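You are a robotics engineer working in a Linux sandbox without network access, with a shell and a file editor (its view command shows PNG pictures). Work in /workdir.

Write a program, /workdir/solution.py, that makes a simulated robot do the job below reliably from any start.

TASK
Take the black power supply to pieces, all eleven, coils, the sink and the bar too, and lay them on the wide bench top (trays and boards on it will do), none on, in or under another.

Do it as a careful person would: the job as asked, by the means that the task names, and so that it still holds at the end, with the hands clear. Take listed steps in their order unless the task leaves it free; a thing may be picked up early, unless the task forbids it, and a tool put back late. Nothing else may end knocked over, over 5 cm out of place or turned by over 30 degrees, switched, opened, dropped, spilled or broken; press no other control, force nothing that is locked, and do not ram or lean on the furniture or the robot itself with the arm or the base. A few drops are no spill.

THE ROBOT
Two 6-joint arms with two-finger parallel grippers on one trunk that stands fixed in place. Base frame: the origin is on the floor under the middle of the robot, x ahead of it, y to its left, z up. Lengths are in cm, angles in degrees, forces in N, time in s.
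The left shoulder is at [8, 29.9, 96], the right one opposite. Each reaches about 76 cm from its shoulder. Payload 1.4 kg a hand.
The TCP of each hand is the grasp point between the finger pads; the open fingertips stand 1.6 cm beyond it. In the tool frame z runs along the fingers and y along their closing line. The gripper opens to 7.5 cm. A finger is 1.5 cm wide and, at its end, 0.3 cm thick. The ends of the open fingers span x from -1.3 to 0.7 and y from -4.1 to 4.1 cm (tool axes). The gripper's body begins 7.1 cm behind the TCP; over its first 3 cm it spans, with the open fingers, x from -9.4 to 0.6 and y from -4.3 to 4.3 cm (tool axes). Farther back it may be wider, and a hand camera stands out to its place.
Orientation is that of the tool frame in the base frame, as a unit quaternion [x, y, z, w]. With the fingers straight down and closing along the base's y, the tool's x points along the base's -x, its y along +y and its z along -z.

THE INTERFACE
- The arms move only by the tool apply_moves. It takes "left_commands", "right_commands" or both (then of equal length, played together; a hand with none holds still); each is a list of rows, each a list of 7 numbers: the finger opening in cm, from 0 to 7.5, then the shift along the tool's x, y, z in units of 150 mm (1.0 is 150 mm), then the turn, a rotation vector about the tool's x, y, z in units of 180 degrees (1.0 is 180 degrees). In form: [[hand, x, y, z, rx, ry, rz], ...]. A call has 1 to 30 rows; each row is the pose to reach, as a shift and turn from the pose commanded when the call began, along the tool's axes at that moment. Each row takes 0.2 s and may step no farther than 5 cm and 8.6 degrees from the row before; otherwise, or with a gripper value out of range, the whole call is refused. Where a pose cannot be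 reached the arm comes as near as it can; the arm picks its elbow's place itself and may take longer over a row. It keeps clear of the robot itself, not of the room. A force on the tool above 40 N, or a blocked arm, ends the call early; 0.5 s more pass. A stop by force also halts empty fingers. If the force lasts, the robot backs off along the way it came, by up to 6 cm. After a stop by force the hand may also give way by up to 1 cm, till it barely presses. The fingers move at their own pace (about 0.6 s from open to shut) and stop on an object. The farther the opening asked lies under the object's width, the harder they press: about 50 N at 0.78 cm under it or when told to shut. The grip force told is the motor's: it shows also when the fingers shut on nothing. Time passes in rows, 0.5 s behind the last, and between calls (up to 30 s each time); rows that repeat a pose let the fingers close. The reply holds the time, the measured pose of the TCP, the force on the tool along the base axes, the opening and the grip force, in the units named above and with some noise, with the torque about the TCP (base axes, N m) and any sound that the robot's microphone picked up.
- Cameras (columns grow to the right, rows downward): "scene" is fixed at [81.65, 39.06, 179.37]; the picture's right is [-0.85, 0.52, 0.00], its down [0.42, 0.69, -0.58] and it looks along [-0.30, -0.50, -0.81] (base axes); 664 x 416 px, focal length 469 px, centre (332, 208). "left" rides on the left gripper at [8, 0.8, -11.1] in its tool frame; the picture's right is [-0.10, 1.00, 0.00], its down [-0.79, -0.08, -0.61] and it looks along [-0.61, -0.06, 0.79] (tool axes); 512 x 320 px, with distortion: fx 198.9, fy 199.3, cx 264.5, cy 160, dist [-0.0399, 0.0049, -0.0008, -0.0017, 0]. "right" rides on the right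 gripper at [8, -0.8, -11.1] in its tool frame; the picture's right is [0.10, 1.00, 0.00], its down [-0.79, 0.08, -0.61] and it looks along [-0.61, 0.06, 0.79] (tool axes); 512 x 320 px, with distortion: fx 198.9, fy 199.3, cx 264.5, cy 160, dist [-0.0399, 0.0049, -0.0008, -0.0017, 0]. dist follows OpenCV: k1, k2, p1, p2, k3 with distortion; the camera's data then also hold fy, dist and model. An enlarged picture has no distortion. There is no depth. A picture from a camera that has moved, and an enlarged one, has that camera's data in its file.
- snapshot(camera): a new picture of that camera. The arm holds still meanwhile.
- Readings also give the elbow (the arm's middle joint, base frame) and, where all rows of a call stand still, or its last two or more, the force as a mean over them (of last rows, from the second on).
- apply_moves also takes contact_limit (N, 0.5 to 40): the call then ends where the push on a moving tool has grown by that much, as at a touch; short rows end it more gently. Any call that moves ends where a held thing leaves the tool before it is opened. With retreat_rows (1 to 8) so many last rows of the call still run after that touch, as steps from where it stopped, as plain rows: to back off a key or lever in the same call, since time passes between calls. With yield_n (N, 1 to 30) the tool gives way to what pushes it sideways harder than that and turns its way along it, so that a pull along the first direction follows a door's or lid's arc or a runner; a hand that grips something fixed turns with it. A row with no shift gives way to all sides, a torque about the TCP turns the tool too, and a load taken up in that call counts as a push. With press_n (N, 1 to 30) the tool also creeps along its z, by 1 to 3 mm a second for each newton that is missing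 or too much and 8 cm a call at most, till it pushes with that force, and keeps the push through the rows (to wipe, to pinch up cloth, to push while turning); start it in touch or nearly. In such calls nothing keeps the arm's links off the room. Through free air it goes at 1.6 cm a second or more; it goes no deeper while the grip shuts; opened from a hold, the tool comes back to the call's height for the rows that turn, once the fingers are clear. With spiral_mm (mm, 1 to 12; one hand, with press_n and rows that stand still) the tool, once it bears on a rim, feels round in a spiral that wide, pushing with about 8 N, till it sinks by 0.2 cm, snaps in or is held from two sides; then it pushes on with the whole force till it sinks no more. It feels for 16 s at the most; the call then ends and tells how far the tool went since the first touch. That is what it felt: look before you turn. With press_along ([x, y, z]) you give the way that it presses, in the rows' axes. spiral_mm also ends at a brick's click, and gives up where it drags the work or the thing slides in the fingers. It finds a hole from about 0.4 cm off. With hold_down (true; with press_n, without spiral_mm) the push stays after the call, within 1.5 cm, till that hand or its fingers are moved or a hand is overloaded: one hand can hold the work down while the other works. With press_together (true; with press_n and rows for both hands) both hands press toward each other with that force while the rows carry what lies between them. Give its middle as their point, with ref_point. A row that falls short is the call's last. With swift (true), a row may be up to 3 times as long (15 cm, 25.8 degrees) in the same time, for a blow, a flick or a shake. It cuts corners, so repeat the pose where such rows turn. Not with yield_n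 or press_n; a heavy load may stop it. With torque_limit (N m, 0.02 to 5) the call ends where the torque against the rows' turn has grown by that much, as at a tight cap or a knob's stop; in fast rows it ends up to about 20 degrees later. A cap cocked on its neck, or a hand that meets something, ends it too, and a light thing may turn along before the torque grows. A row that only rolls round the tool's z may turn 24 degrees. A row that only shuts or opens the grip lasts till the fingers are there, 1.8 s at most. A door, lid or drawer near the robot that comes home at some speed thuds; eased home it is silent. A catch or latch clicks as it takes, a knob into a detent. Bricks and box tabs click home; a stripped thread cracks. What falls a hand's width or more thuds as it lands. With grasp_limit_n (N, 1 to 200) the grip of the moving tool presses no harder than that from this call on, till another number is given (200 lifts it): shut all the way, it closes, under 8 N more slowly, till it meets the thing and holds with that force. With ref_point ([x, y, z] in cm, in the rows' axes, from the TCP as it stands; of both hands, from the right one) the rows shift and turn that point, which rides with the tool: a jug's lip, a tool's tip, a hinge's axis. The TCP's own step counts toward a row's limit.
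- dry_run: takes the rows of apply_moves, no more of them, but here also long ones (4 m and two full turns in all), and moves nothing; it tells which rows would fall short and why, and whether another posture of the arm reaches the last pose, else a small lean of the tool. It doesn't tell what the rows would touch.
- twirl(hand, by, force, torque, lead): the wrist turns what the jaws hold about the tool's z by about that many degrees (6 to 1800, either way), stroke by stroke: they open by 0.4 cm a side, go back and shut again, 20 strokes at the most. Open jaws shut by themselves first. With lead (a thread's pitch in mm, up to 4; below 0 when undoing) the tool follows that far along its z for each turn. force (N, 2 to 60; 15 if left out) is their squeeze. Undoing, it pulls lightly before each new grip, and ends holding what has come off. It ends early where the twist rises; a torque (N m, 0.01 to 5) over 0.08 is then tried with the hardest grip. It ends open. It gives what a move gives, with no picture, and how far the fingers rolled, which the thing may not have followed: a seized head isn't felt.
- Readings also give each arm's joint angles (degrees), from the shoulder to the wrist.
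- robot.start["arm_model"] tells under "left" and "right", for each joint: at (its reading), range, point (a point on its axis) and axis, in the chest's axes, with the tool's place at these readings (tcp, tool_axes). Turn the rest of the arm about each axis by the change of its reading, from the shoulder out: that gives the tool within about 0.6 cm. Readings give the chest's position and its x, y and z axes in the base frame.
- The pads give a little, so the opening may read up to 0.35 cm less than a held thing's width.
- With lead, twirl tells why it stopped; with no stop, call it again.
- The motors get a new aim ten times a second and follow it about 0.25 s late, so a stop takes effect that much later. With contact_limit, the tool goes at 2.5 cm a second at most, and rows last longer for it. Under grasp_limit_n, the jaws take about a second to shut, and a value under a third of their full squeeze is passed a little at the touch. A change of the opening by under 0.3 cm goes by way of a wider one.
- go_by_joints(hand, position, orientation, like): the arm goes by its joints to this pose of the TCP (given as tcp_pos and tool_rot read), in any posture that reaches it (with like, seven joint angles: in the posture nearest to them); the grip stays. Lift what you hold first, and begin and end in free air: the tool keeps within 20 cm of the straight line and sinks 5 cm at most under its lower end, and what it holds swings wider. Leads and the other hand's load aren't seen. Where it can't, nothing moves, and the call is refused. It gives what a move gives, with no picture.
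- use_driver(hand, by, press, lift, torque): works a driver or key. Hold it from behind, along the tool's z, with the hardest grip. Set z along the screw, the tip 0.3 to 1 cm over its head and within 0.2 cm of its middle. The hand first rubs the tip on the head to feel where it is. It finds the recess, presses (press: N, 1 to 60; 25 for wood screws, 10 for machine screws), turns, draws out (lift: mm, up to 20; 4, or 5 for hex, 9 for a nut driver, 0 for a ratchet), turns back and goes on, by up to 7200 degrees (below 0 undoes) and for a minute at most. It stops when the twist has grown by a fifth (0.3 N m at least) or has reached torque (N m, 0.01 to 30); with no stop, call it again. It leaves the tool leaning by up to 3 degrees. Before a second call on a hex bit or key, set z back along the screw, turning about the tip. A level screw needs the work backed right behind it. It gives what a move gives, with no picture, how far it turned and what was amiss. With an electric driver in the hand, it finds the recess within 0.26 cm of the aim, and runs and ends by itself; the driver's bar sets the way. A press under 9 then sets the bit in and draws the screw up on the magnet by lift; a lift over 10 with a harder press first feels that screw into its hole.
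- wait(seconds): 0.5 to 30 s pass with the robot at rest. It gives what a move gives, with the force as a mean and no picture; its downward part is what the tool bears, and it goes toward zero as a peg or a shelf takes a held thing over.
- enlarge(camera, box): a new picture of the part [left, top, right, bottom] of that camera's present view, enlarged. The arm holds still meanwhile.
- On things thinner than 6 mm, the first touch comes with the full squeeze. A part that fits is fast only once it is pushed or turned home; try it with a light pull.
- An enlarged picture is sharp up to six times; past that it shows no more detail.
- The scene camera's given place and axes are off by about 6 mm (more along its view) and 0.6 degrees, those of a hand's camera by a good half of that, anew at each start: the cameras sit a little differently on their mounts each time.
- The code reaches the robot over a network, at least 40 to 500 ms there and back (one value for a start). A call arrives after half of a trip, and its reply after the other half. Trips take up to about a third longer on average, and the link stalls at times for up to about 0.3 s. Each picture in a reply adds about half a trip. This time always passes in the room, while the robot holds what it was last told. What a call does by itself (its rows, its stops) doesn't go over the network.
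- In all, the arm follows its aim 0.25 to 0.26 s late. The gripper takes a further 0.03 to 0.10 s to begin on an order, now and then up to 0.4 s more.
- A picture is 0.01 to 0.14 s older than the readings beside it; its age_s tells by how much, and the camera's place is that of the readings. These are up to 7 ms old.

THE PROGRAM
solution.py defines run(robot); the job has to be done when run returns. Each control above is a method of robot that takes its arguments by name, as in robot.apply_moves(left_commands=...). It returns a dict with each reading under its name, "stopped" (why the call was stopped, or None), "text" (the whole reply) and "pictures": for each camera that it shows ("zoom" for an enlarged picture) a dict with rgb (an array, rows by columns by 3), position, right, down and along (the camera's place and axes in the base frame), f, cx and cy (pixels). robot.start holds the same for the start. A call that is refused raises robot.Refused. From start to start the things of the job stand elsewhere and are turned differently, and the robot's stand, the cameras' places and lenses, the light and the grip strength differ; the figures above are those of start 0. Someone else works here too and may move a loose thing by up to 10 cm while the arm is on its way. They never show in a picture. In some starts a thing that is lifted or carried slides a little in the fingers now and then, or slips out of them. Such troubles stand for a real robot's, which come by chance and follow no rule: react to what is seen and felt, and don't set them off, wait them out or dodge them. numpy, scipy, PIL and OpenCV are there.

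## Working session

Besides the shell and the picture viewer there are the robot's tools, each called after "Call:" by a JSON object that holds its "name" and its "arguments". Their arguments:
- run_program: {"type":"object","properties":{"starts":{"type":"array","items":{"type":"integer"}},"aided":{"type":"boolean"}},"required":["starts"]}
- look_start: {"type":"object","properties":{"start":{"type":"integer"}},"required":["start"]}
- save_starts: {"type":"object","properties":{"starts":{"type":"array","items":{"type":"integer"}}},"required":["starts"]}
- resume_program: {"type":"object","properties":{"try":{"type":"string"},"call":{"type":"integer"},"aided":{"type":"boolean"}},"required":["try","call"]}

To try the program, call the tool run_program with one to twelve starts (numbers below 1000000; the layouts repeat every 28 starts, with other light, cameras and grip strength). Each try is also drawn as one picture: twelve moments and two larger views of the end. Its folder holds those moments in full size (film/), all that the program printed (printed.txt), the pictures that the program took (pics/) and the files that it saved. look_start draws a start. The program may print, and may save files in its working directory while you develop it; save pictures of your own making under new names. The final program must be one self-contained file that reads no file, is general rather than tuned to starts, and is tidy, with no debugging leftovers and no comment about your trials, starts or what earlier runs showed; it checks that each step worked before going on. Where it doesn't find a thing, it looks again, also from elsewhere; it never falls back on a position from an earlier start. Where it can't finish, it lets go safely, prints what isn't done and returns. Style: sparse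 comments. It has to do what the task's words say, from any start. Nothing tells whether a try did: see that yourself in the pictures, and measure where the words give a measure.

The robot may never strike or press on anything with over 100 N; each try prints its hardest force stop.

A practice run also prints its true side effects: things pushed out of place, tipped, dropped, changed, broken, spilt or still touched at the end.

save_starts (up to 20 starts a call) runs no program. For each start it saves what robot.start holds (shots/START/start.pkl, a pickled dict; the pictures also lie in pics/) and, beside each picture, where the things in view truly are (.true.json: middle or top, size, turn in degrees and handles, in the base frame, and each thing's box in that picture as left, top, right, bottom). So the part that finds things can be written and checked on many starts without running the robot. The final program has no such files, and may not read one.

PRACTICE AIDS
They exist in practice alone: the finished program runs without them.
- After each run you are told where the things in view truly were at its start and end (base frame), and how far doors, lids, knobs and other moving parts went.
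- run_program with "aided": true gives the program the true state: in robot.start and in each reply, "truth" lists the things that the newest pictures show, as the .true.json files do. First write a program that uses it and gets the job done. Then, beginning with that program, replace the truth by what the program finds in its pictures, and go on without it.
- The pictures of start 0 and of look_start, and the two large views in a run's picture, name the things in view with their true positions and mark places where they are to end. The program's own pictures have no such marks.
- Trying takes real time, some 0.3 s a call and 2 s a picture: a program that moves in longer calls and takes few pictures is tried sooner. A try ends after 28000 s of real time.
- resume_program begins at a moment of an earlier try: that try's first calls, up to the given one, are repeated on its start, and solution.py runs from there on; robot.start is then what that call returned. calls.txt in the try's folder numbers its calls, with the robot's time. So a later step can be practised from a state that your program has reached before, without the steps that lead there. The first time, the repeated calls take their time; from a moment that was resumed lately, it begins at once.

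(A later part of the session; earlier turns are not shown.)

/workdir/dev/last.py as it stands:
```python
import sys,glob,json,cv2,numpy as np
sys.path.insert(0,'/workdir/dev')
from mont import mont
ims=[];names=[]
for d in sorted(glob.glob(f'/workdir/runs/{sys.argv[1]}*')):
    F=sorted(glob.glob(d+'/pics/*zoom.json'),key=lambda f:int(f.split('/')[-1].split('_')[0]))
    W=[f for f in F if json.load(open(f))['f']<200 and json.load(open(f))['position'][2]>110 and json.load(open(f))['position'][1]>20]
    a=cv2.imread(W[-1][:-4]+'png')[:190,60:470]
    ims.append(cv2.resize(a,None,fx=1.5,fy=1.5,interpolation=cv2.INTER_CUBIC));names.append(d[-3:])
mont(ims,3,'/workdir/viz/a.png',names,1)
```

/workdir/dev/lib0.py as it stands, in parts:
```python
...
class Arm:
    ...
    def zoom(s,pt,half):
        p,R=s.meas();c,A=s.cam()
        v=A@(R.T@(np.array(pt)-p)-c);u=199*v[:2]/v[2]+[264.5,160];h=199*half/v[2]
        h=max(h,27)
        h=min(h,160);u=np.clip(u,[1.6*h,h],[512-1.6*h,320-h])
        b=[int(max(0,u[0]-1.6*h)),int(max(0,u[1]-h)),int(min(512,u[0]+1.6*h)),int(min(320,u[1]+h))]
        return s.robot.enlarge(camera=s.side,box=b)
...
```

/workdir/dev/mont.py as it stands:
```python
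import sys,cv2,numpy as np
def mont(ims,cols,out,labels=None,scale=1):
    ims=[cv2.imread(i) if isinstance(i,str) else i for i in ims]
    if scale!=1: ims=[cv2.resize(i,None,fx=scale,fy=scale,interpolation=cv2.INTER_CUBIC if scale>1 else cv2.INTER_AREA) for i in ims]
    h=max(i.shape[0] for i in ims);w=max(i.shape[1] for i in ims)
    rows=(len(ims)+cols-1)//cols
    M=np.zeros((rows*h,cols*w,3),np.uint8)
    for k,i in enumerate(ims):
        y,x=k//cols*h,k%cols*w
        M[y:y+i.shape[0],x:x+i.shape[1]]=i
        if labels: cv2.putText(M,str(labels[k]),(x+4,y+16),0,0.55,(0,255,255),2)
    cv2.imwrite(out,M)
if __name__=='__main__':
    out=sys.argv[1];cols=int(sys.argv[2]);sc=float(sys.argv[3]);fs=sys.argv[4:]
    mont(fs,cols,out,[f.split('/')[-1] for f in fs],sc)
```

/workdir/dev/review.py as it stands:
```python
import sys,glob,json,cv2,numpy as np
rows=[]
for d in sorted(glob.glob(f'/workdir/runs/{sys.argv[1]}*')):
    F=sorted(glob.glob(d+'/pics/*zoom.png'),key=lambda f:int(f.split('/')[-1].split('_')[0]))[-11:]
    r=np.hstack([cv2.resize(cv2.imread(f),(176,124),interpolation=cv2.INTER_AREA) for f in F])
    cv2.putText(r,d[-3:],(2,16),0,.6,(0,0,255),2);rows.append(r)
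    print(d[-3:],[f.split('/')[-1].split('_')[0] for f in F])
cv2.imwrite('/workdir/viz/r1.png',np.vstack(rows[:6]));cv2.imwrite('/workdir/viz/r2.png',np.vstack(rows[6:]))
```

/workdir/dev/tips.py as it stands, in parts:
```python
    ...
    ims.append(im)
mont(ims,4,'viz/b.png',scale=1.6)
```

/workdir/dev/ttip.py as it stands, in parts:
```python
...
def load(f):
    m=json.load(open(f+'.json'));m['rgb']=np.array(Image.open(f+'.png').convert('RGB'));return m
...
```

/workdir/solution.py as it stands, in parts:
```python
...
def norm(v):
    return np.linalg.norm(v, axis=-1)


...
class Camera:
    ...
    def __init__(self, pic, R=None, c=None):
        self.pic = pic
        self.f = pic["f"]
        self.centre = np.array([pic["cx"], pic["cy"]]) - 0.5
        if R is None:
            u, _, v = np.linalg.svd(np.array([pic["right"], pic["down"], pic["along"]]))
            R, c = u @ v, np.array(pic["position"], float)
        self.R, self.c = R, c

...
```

```bash
cd /workdir; grep -v Done runs/057_*/printed.txt; python3 dev/review.py 057; python3 dev/last.py 057; grep -hE "thud|crack|force|blocked" runs/05[67]_*/calls.txt | head
```

```text
runs/057_start452/printed.txt:far screw: it slipped
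runs/057_start453/printed.txt:core: it slipped
runs/057_start454/printed.txt:hood: it slipped
runs/057_start459/printed.txt:far screw: it slipped
runs/057_start459/printed.txt:bar: it slipped
runs/057_start459/printed.txt:sink: it slipped
runs/057_start461/printed.txt:hood: it slipped
runs/057_start461/printed.txt:core: it slipped
452 ['440', '443', '446', '449', '452', '455', '458', '461', '465', '468', '471']
453 ['444', '447', '450', '453', '456', '459', '463', '466', '469', '472', '475']
454 ['456', '460', '463', '466', '469', '472', '475', '478', '481', '484', '488']
455 ['418', '421', '425', '428', '431', '434', '437', '440', '443', '446', '449']
456 ['474', '477', '480', '483', '486', '489', '492', '496', '499', '502', '505']
457 ['586', '588', '590', '593', '595', '597', '599', '601', '603', '605', '607']
458 ['415', '418', '421', '425', '428', '431', '434', '437', '440', '443', '446']
459 ['527', '530', '533', '536', '539', '542', '545', '548', '551', '554', '558']
460 ['429', '432', '436', '439', '442', '445', '448', '451', '454', '457', '461']
461 ['500', '503', '506', '509', '512', '515', '518', '521', '525', '528', '531']
462 ['440', '443', '446', '450', '453', '456', '459', '462', '465', '468', '471']
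463 ['438', '441', '444', '447', '450', '453', '456', '459', '463', '466', '469']
```

View /workdir/viz/r1.png

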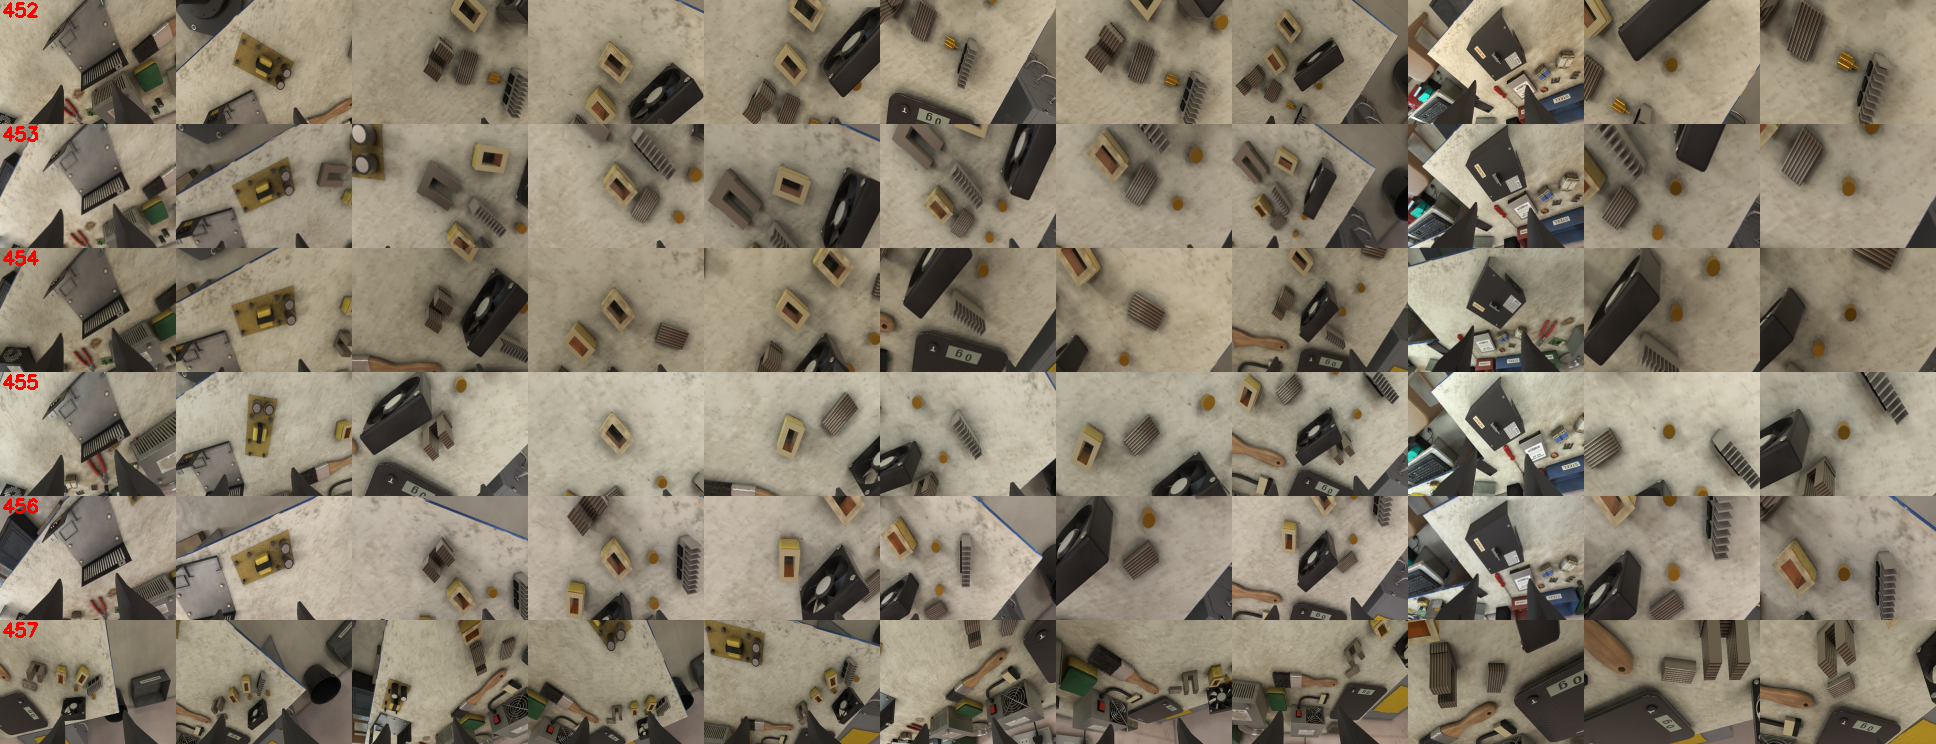

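View /workdir/viz/r2.png

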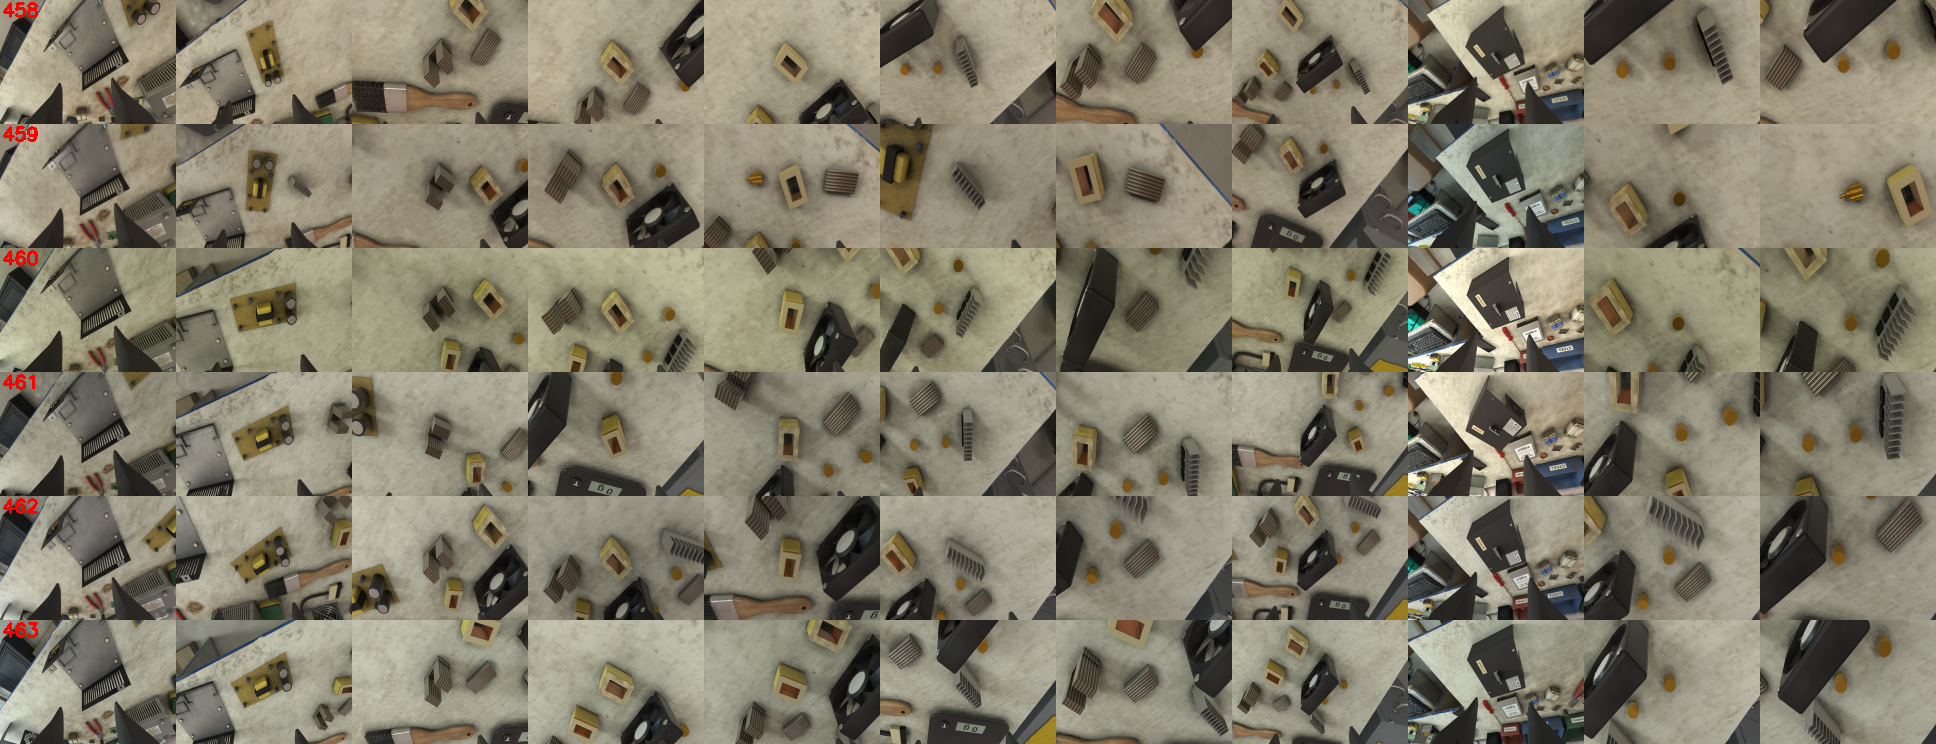

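View /workdir/viz/a.png

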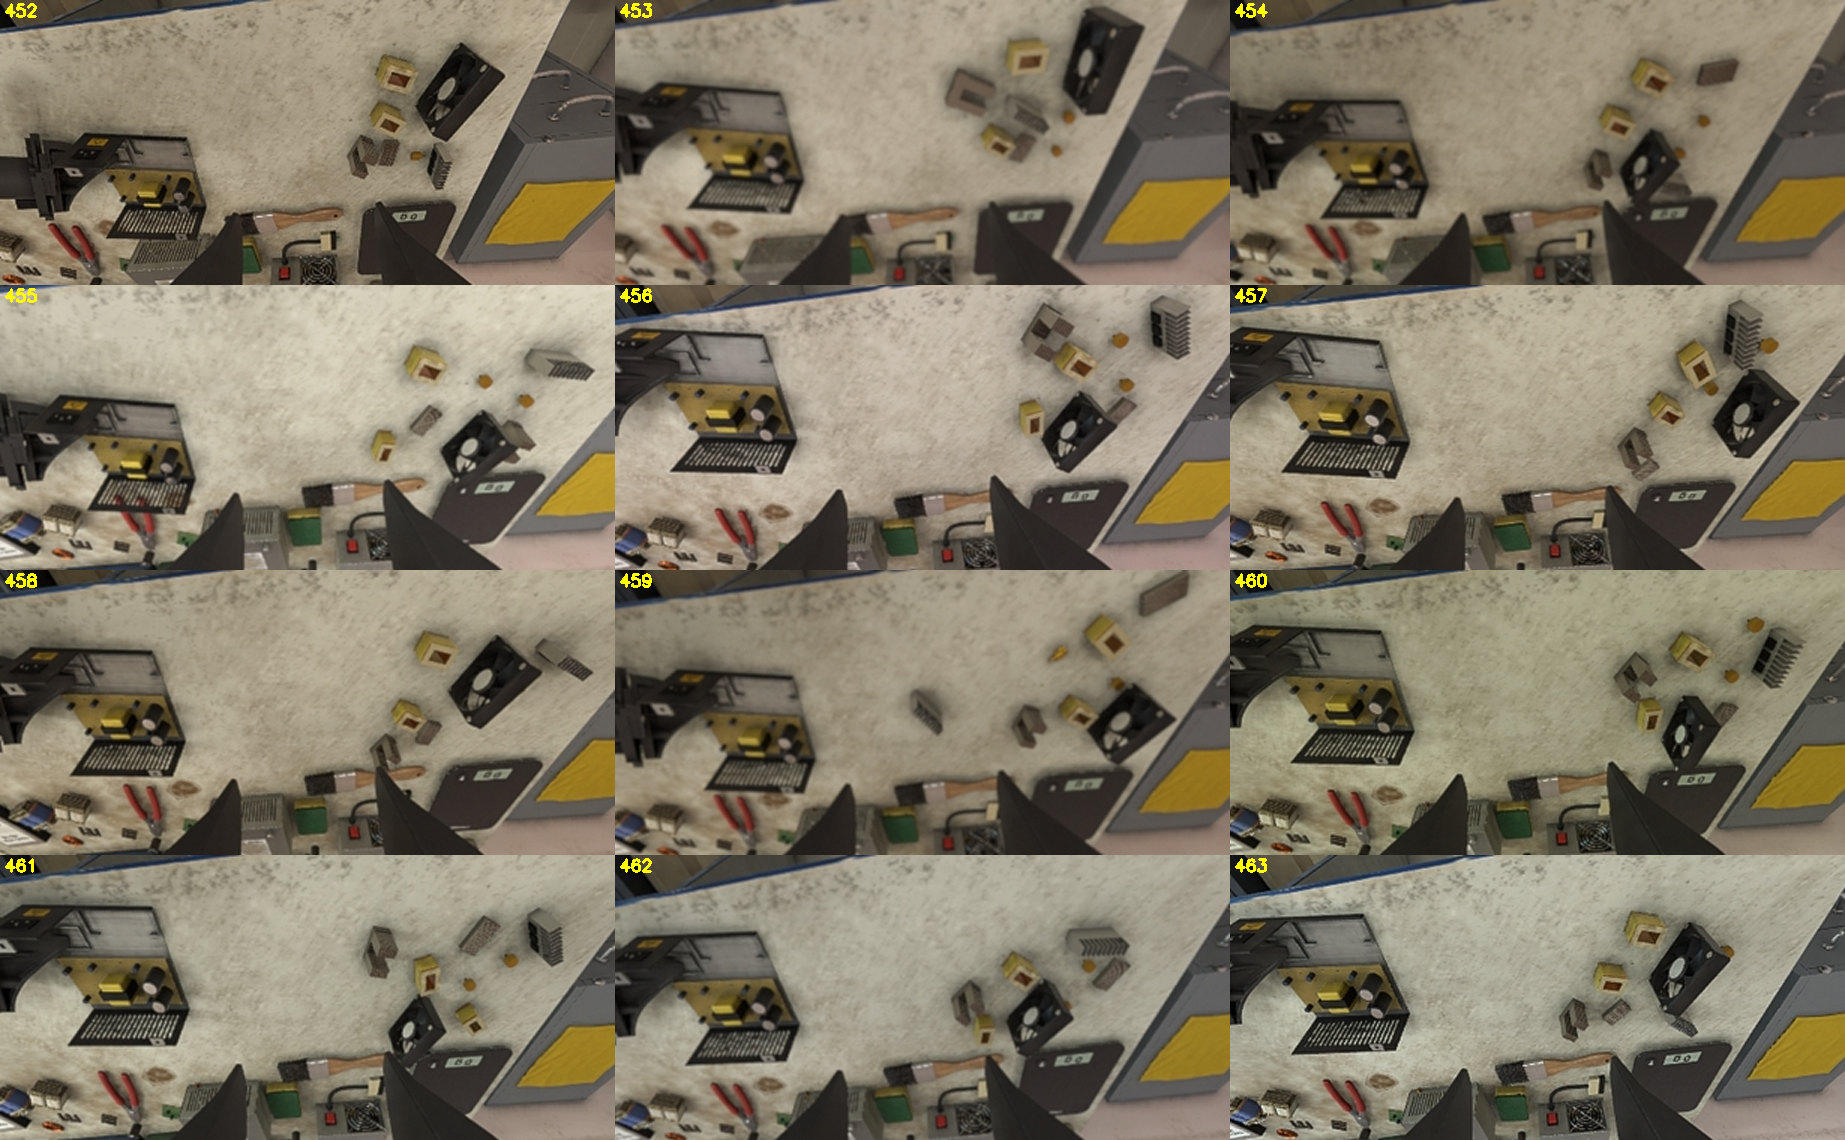

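```bash
cd /workdir && python3 - <<'E'
import glob,json,cv2,numpy as np
d='runs/057_start457';pt=np.array([62,47,76.6]);out=[]
num=lambda f:int(f.split('/')[-1].split('_')[0])
for f in sorted(glob.glob(d+'/pics/*zoom.json'),key=num):
    if num(f)<230: continue
    c=json.load(open(f));v=pt-c['position'];z=v@c['along'];im=cv2.imread(f[:-4]+'png')
    if z<=0: continue
    u,w=c['cx']+c['f']*(v@c['right'])/z,c['cy']+c['f']*(v@c['down'])/z
    if 40<u<im.shape[1]-40 and 40<w<im.shape[0]-40 and np.linalg.norm(v)<55:
        r=int(c['f']*11/z);a=cv2.resize(cv2.getRectSubPix(im,(2*r,2*r),(u,w)),(230,230),interpolation=cv2.INTER_CUBIC)
        cv2.putText(a,str(num(f)),(2,16),0,.6,(0,0,255),2);out.append(a)
print(len(out));out=out[:16]+out[-8:];out+=[0*out[0]]*(-len(out)%8)
cv2.imwrite('viz/b.png',np.vstack([np.hstack(out[i:i+8]) for i in range(0,len(out),8)]))
E
cmp solution.py dev/final_056.py && echo same; grep -nE "^import|^from|open\(|pickle|truth|DEV" solution.py; grep -n "#" solution.py | cut -c1-170
```

```text
67
same
2:import itertools
3:import time
4:from collections import Counter
6:import cv2
7:import numpy as np
8:from scipy.ndimage import gaussian_filter, map_coordinates
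9:from scipy.spatial.transform import Rotation
220:# Errors of one arm: joint zeros, shift and turn of its base, turn of its camera,
221:# and a shift and turn that hold only near the present posture.
352:        time.sleep(0.7)  # Picture and readings agree only once the arm is at rest.
403:            if stop:  # A stop also makes the other arm's measured pose its command.
562:# The supply's own frame: origin under its middle, the fan's wall toward -y.
813:# Colours against the bench's, as logarithms: lightness, red over green, yellow over blue.
937:        # What looks as it did earlier is not the body, unless it is the body in its seat.
1013:        # t holds the place, then a small shift for the error of each view.
1086:# The finger pads' place in the supply's frame, the hand's turn against it, its leans, its opening, the piece's width.
1095:# Ways up that clear the tabs of the chassis.
1097:# Where the right hand holds the supply down, from which ways, and how hard.
1107:# Swing and tilt of the three views that a place is searched from.
1207:    # Looking
1315:    # Handling
1482:        if arm.load == "hood" and not self.astray:  # It stays square to the bench's edge till it is past the chassis.
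1571:    # The steps
1782:    # Pieces that went astray
1802:            for seat in map(self.seat, COILS * (name in COILS)):  # The search cannot thread a coil on the core.
1966:            if box is None and boxes:  # Another piece may hide it.
1975:            if not self.bench.apart(laid, lower):  # It may have been put on a piece that someone had moved.
```

View /workdir/viz/b.png

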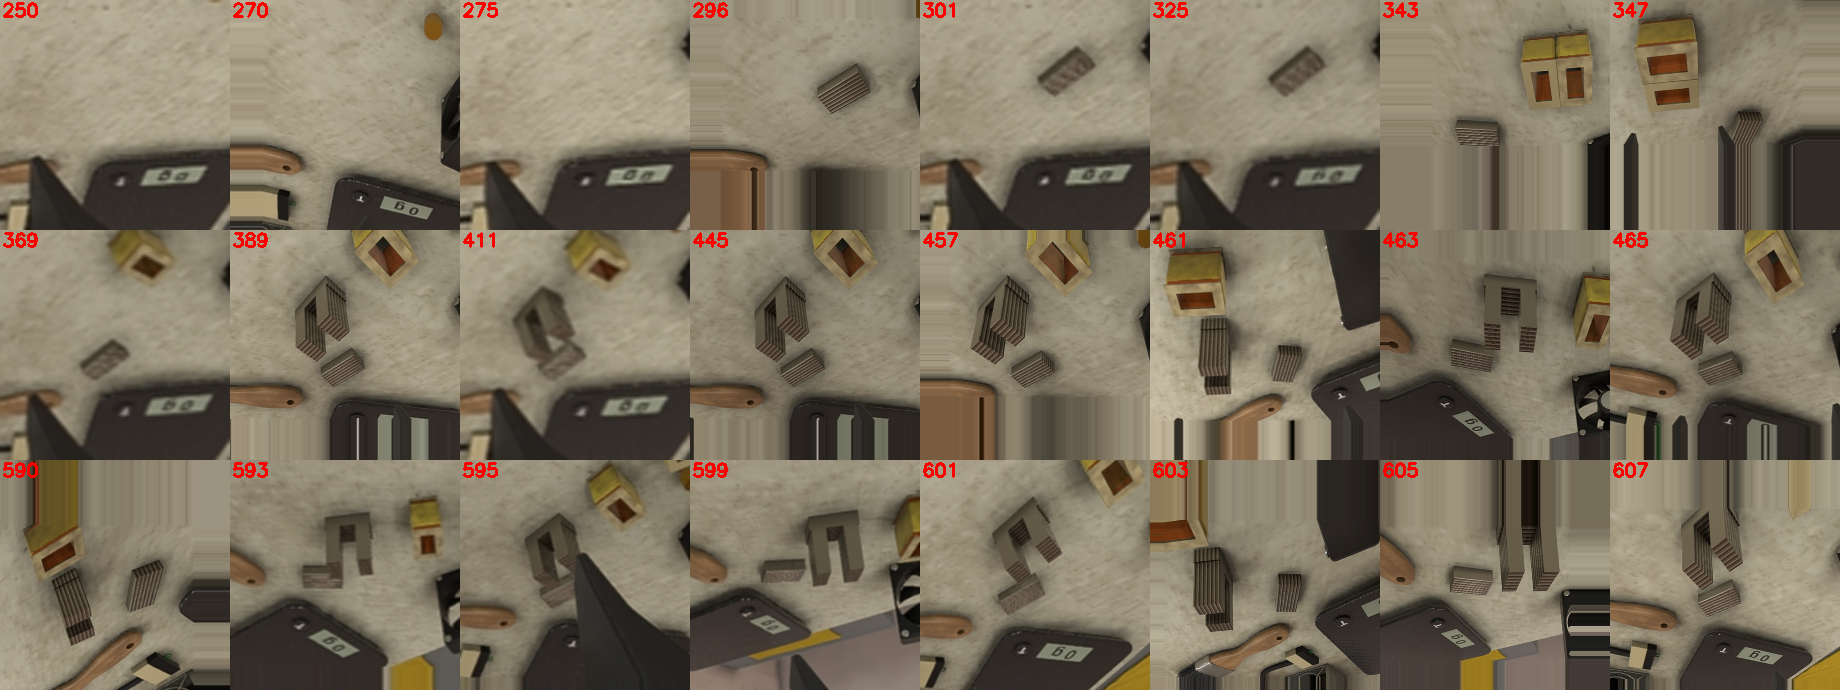

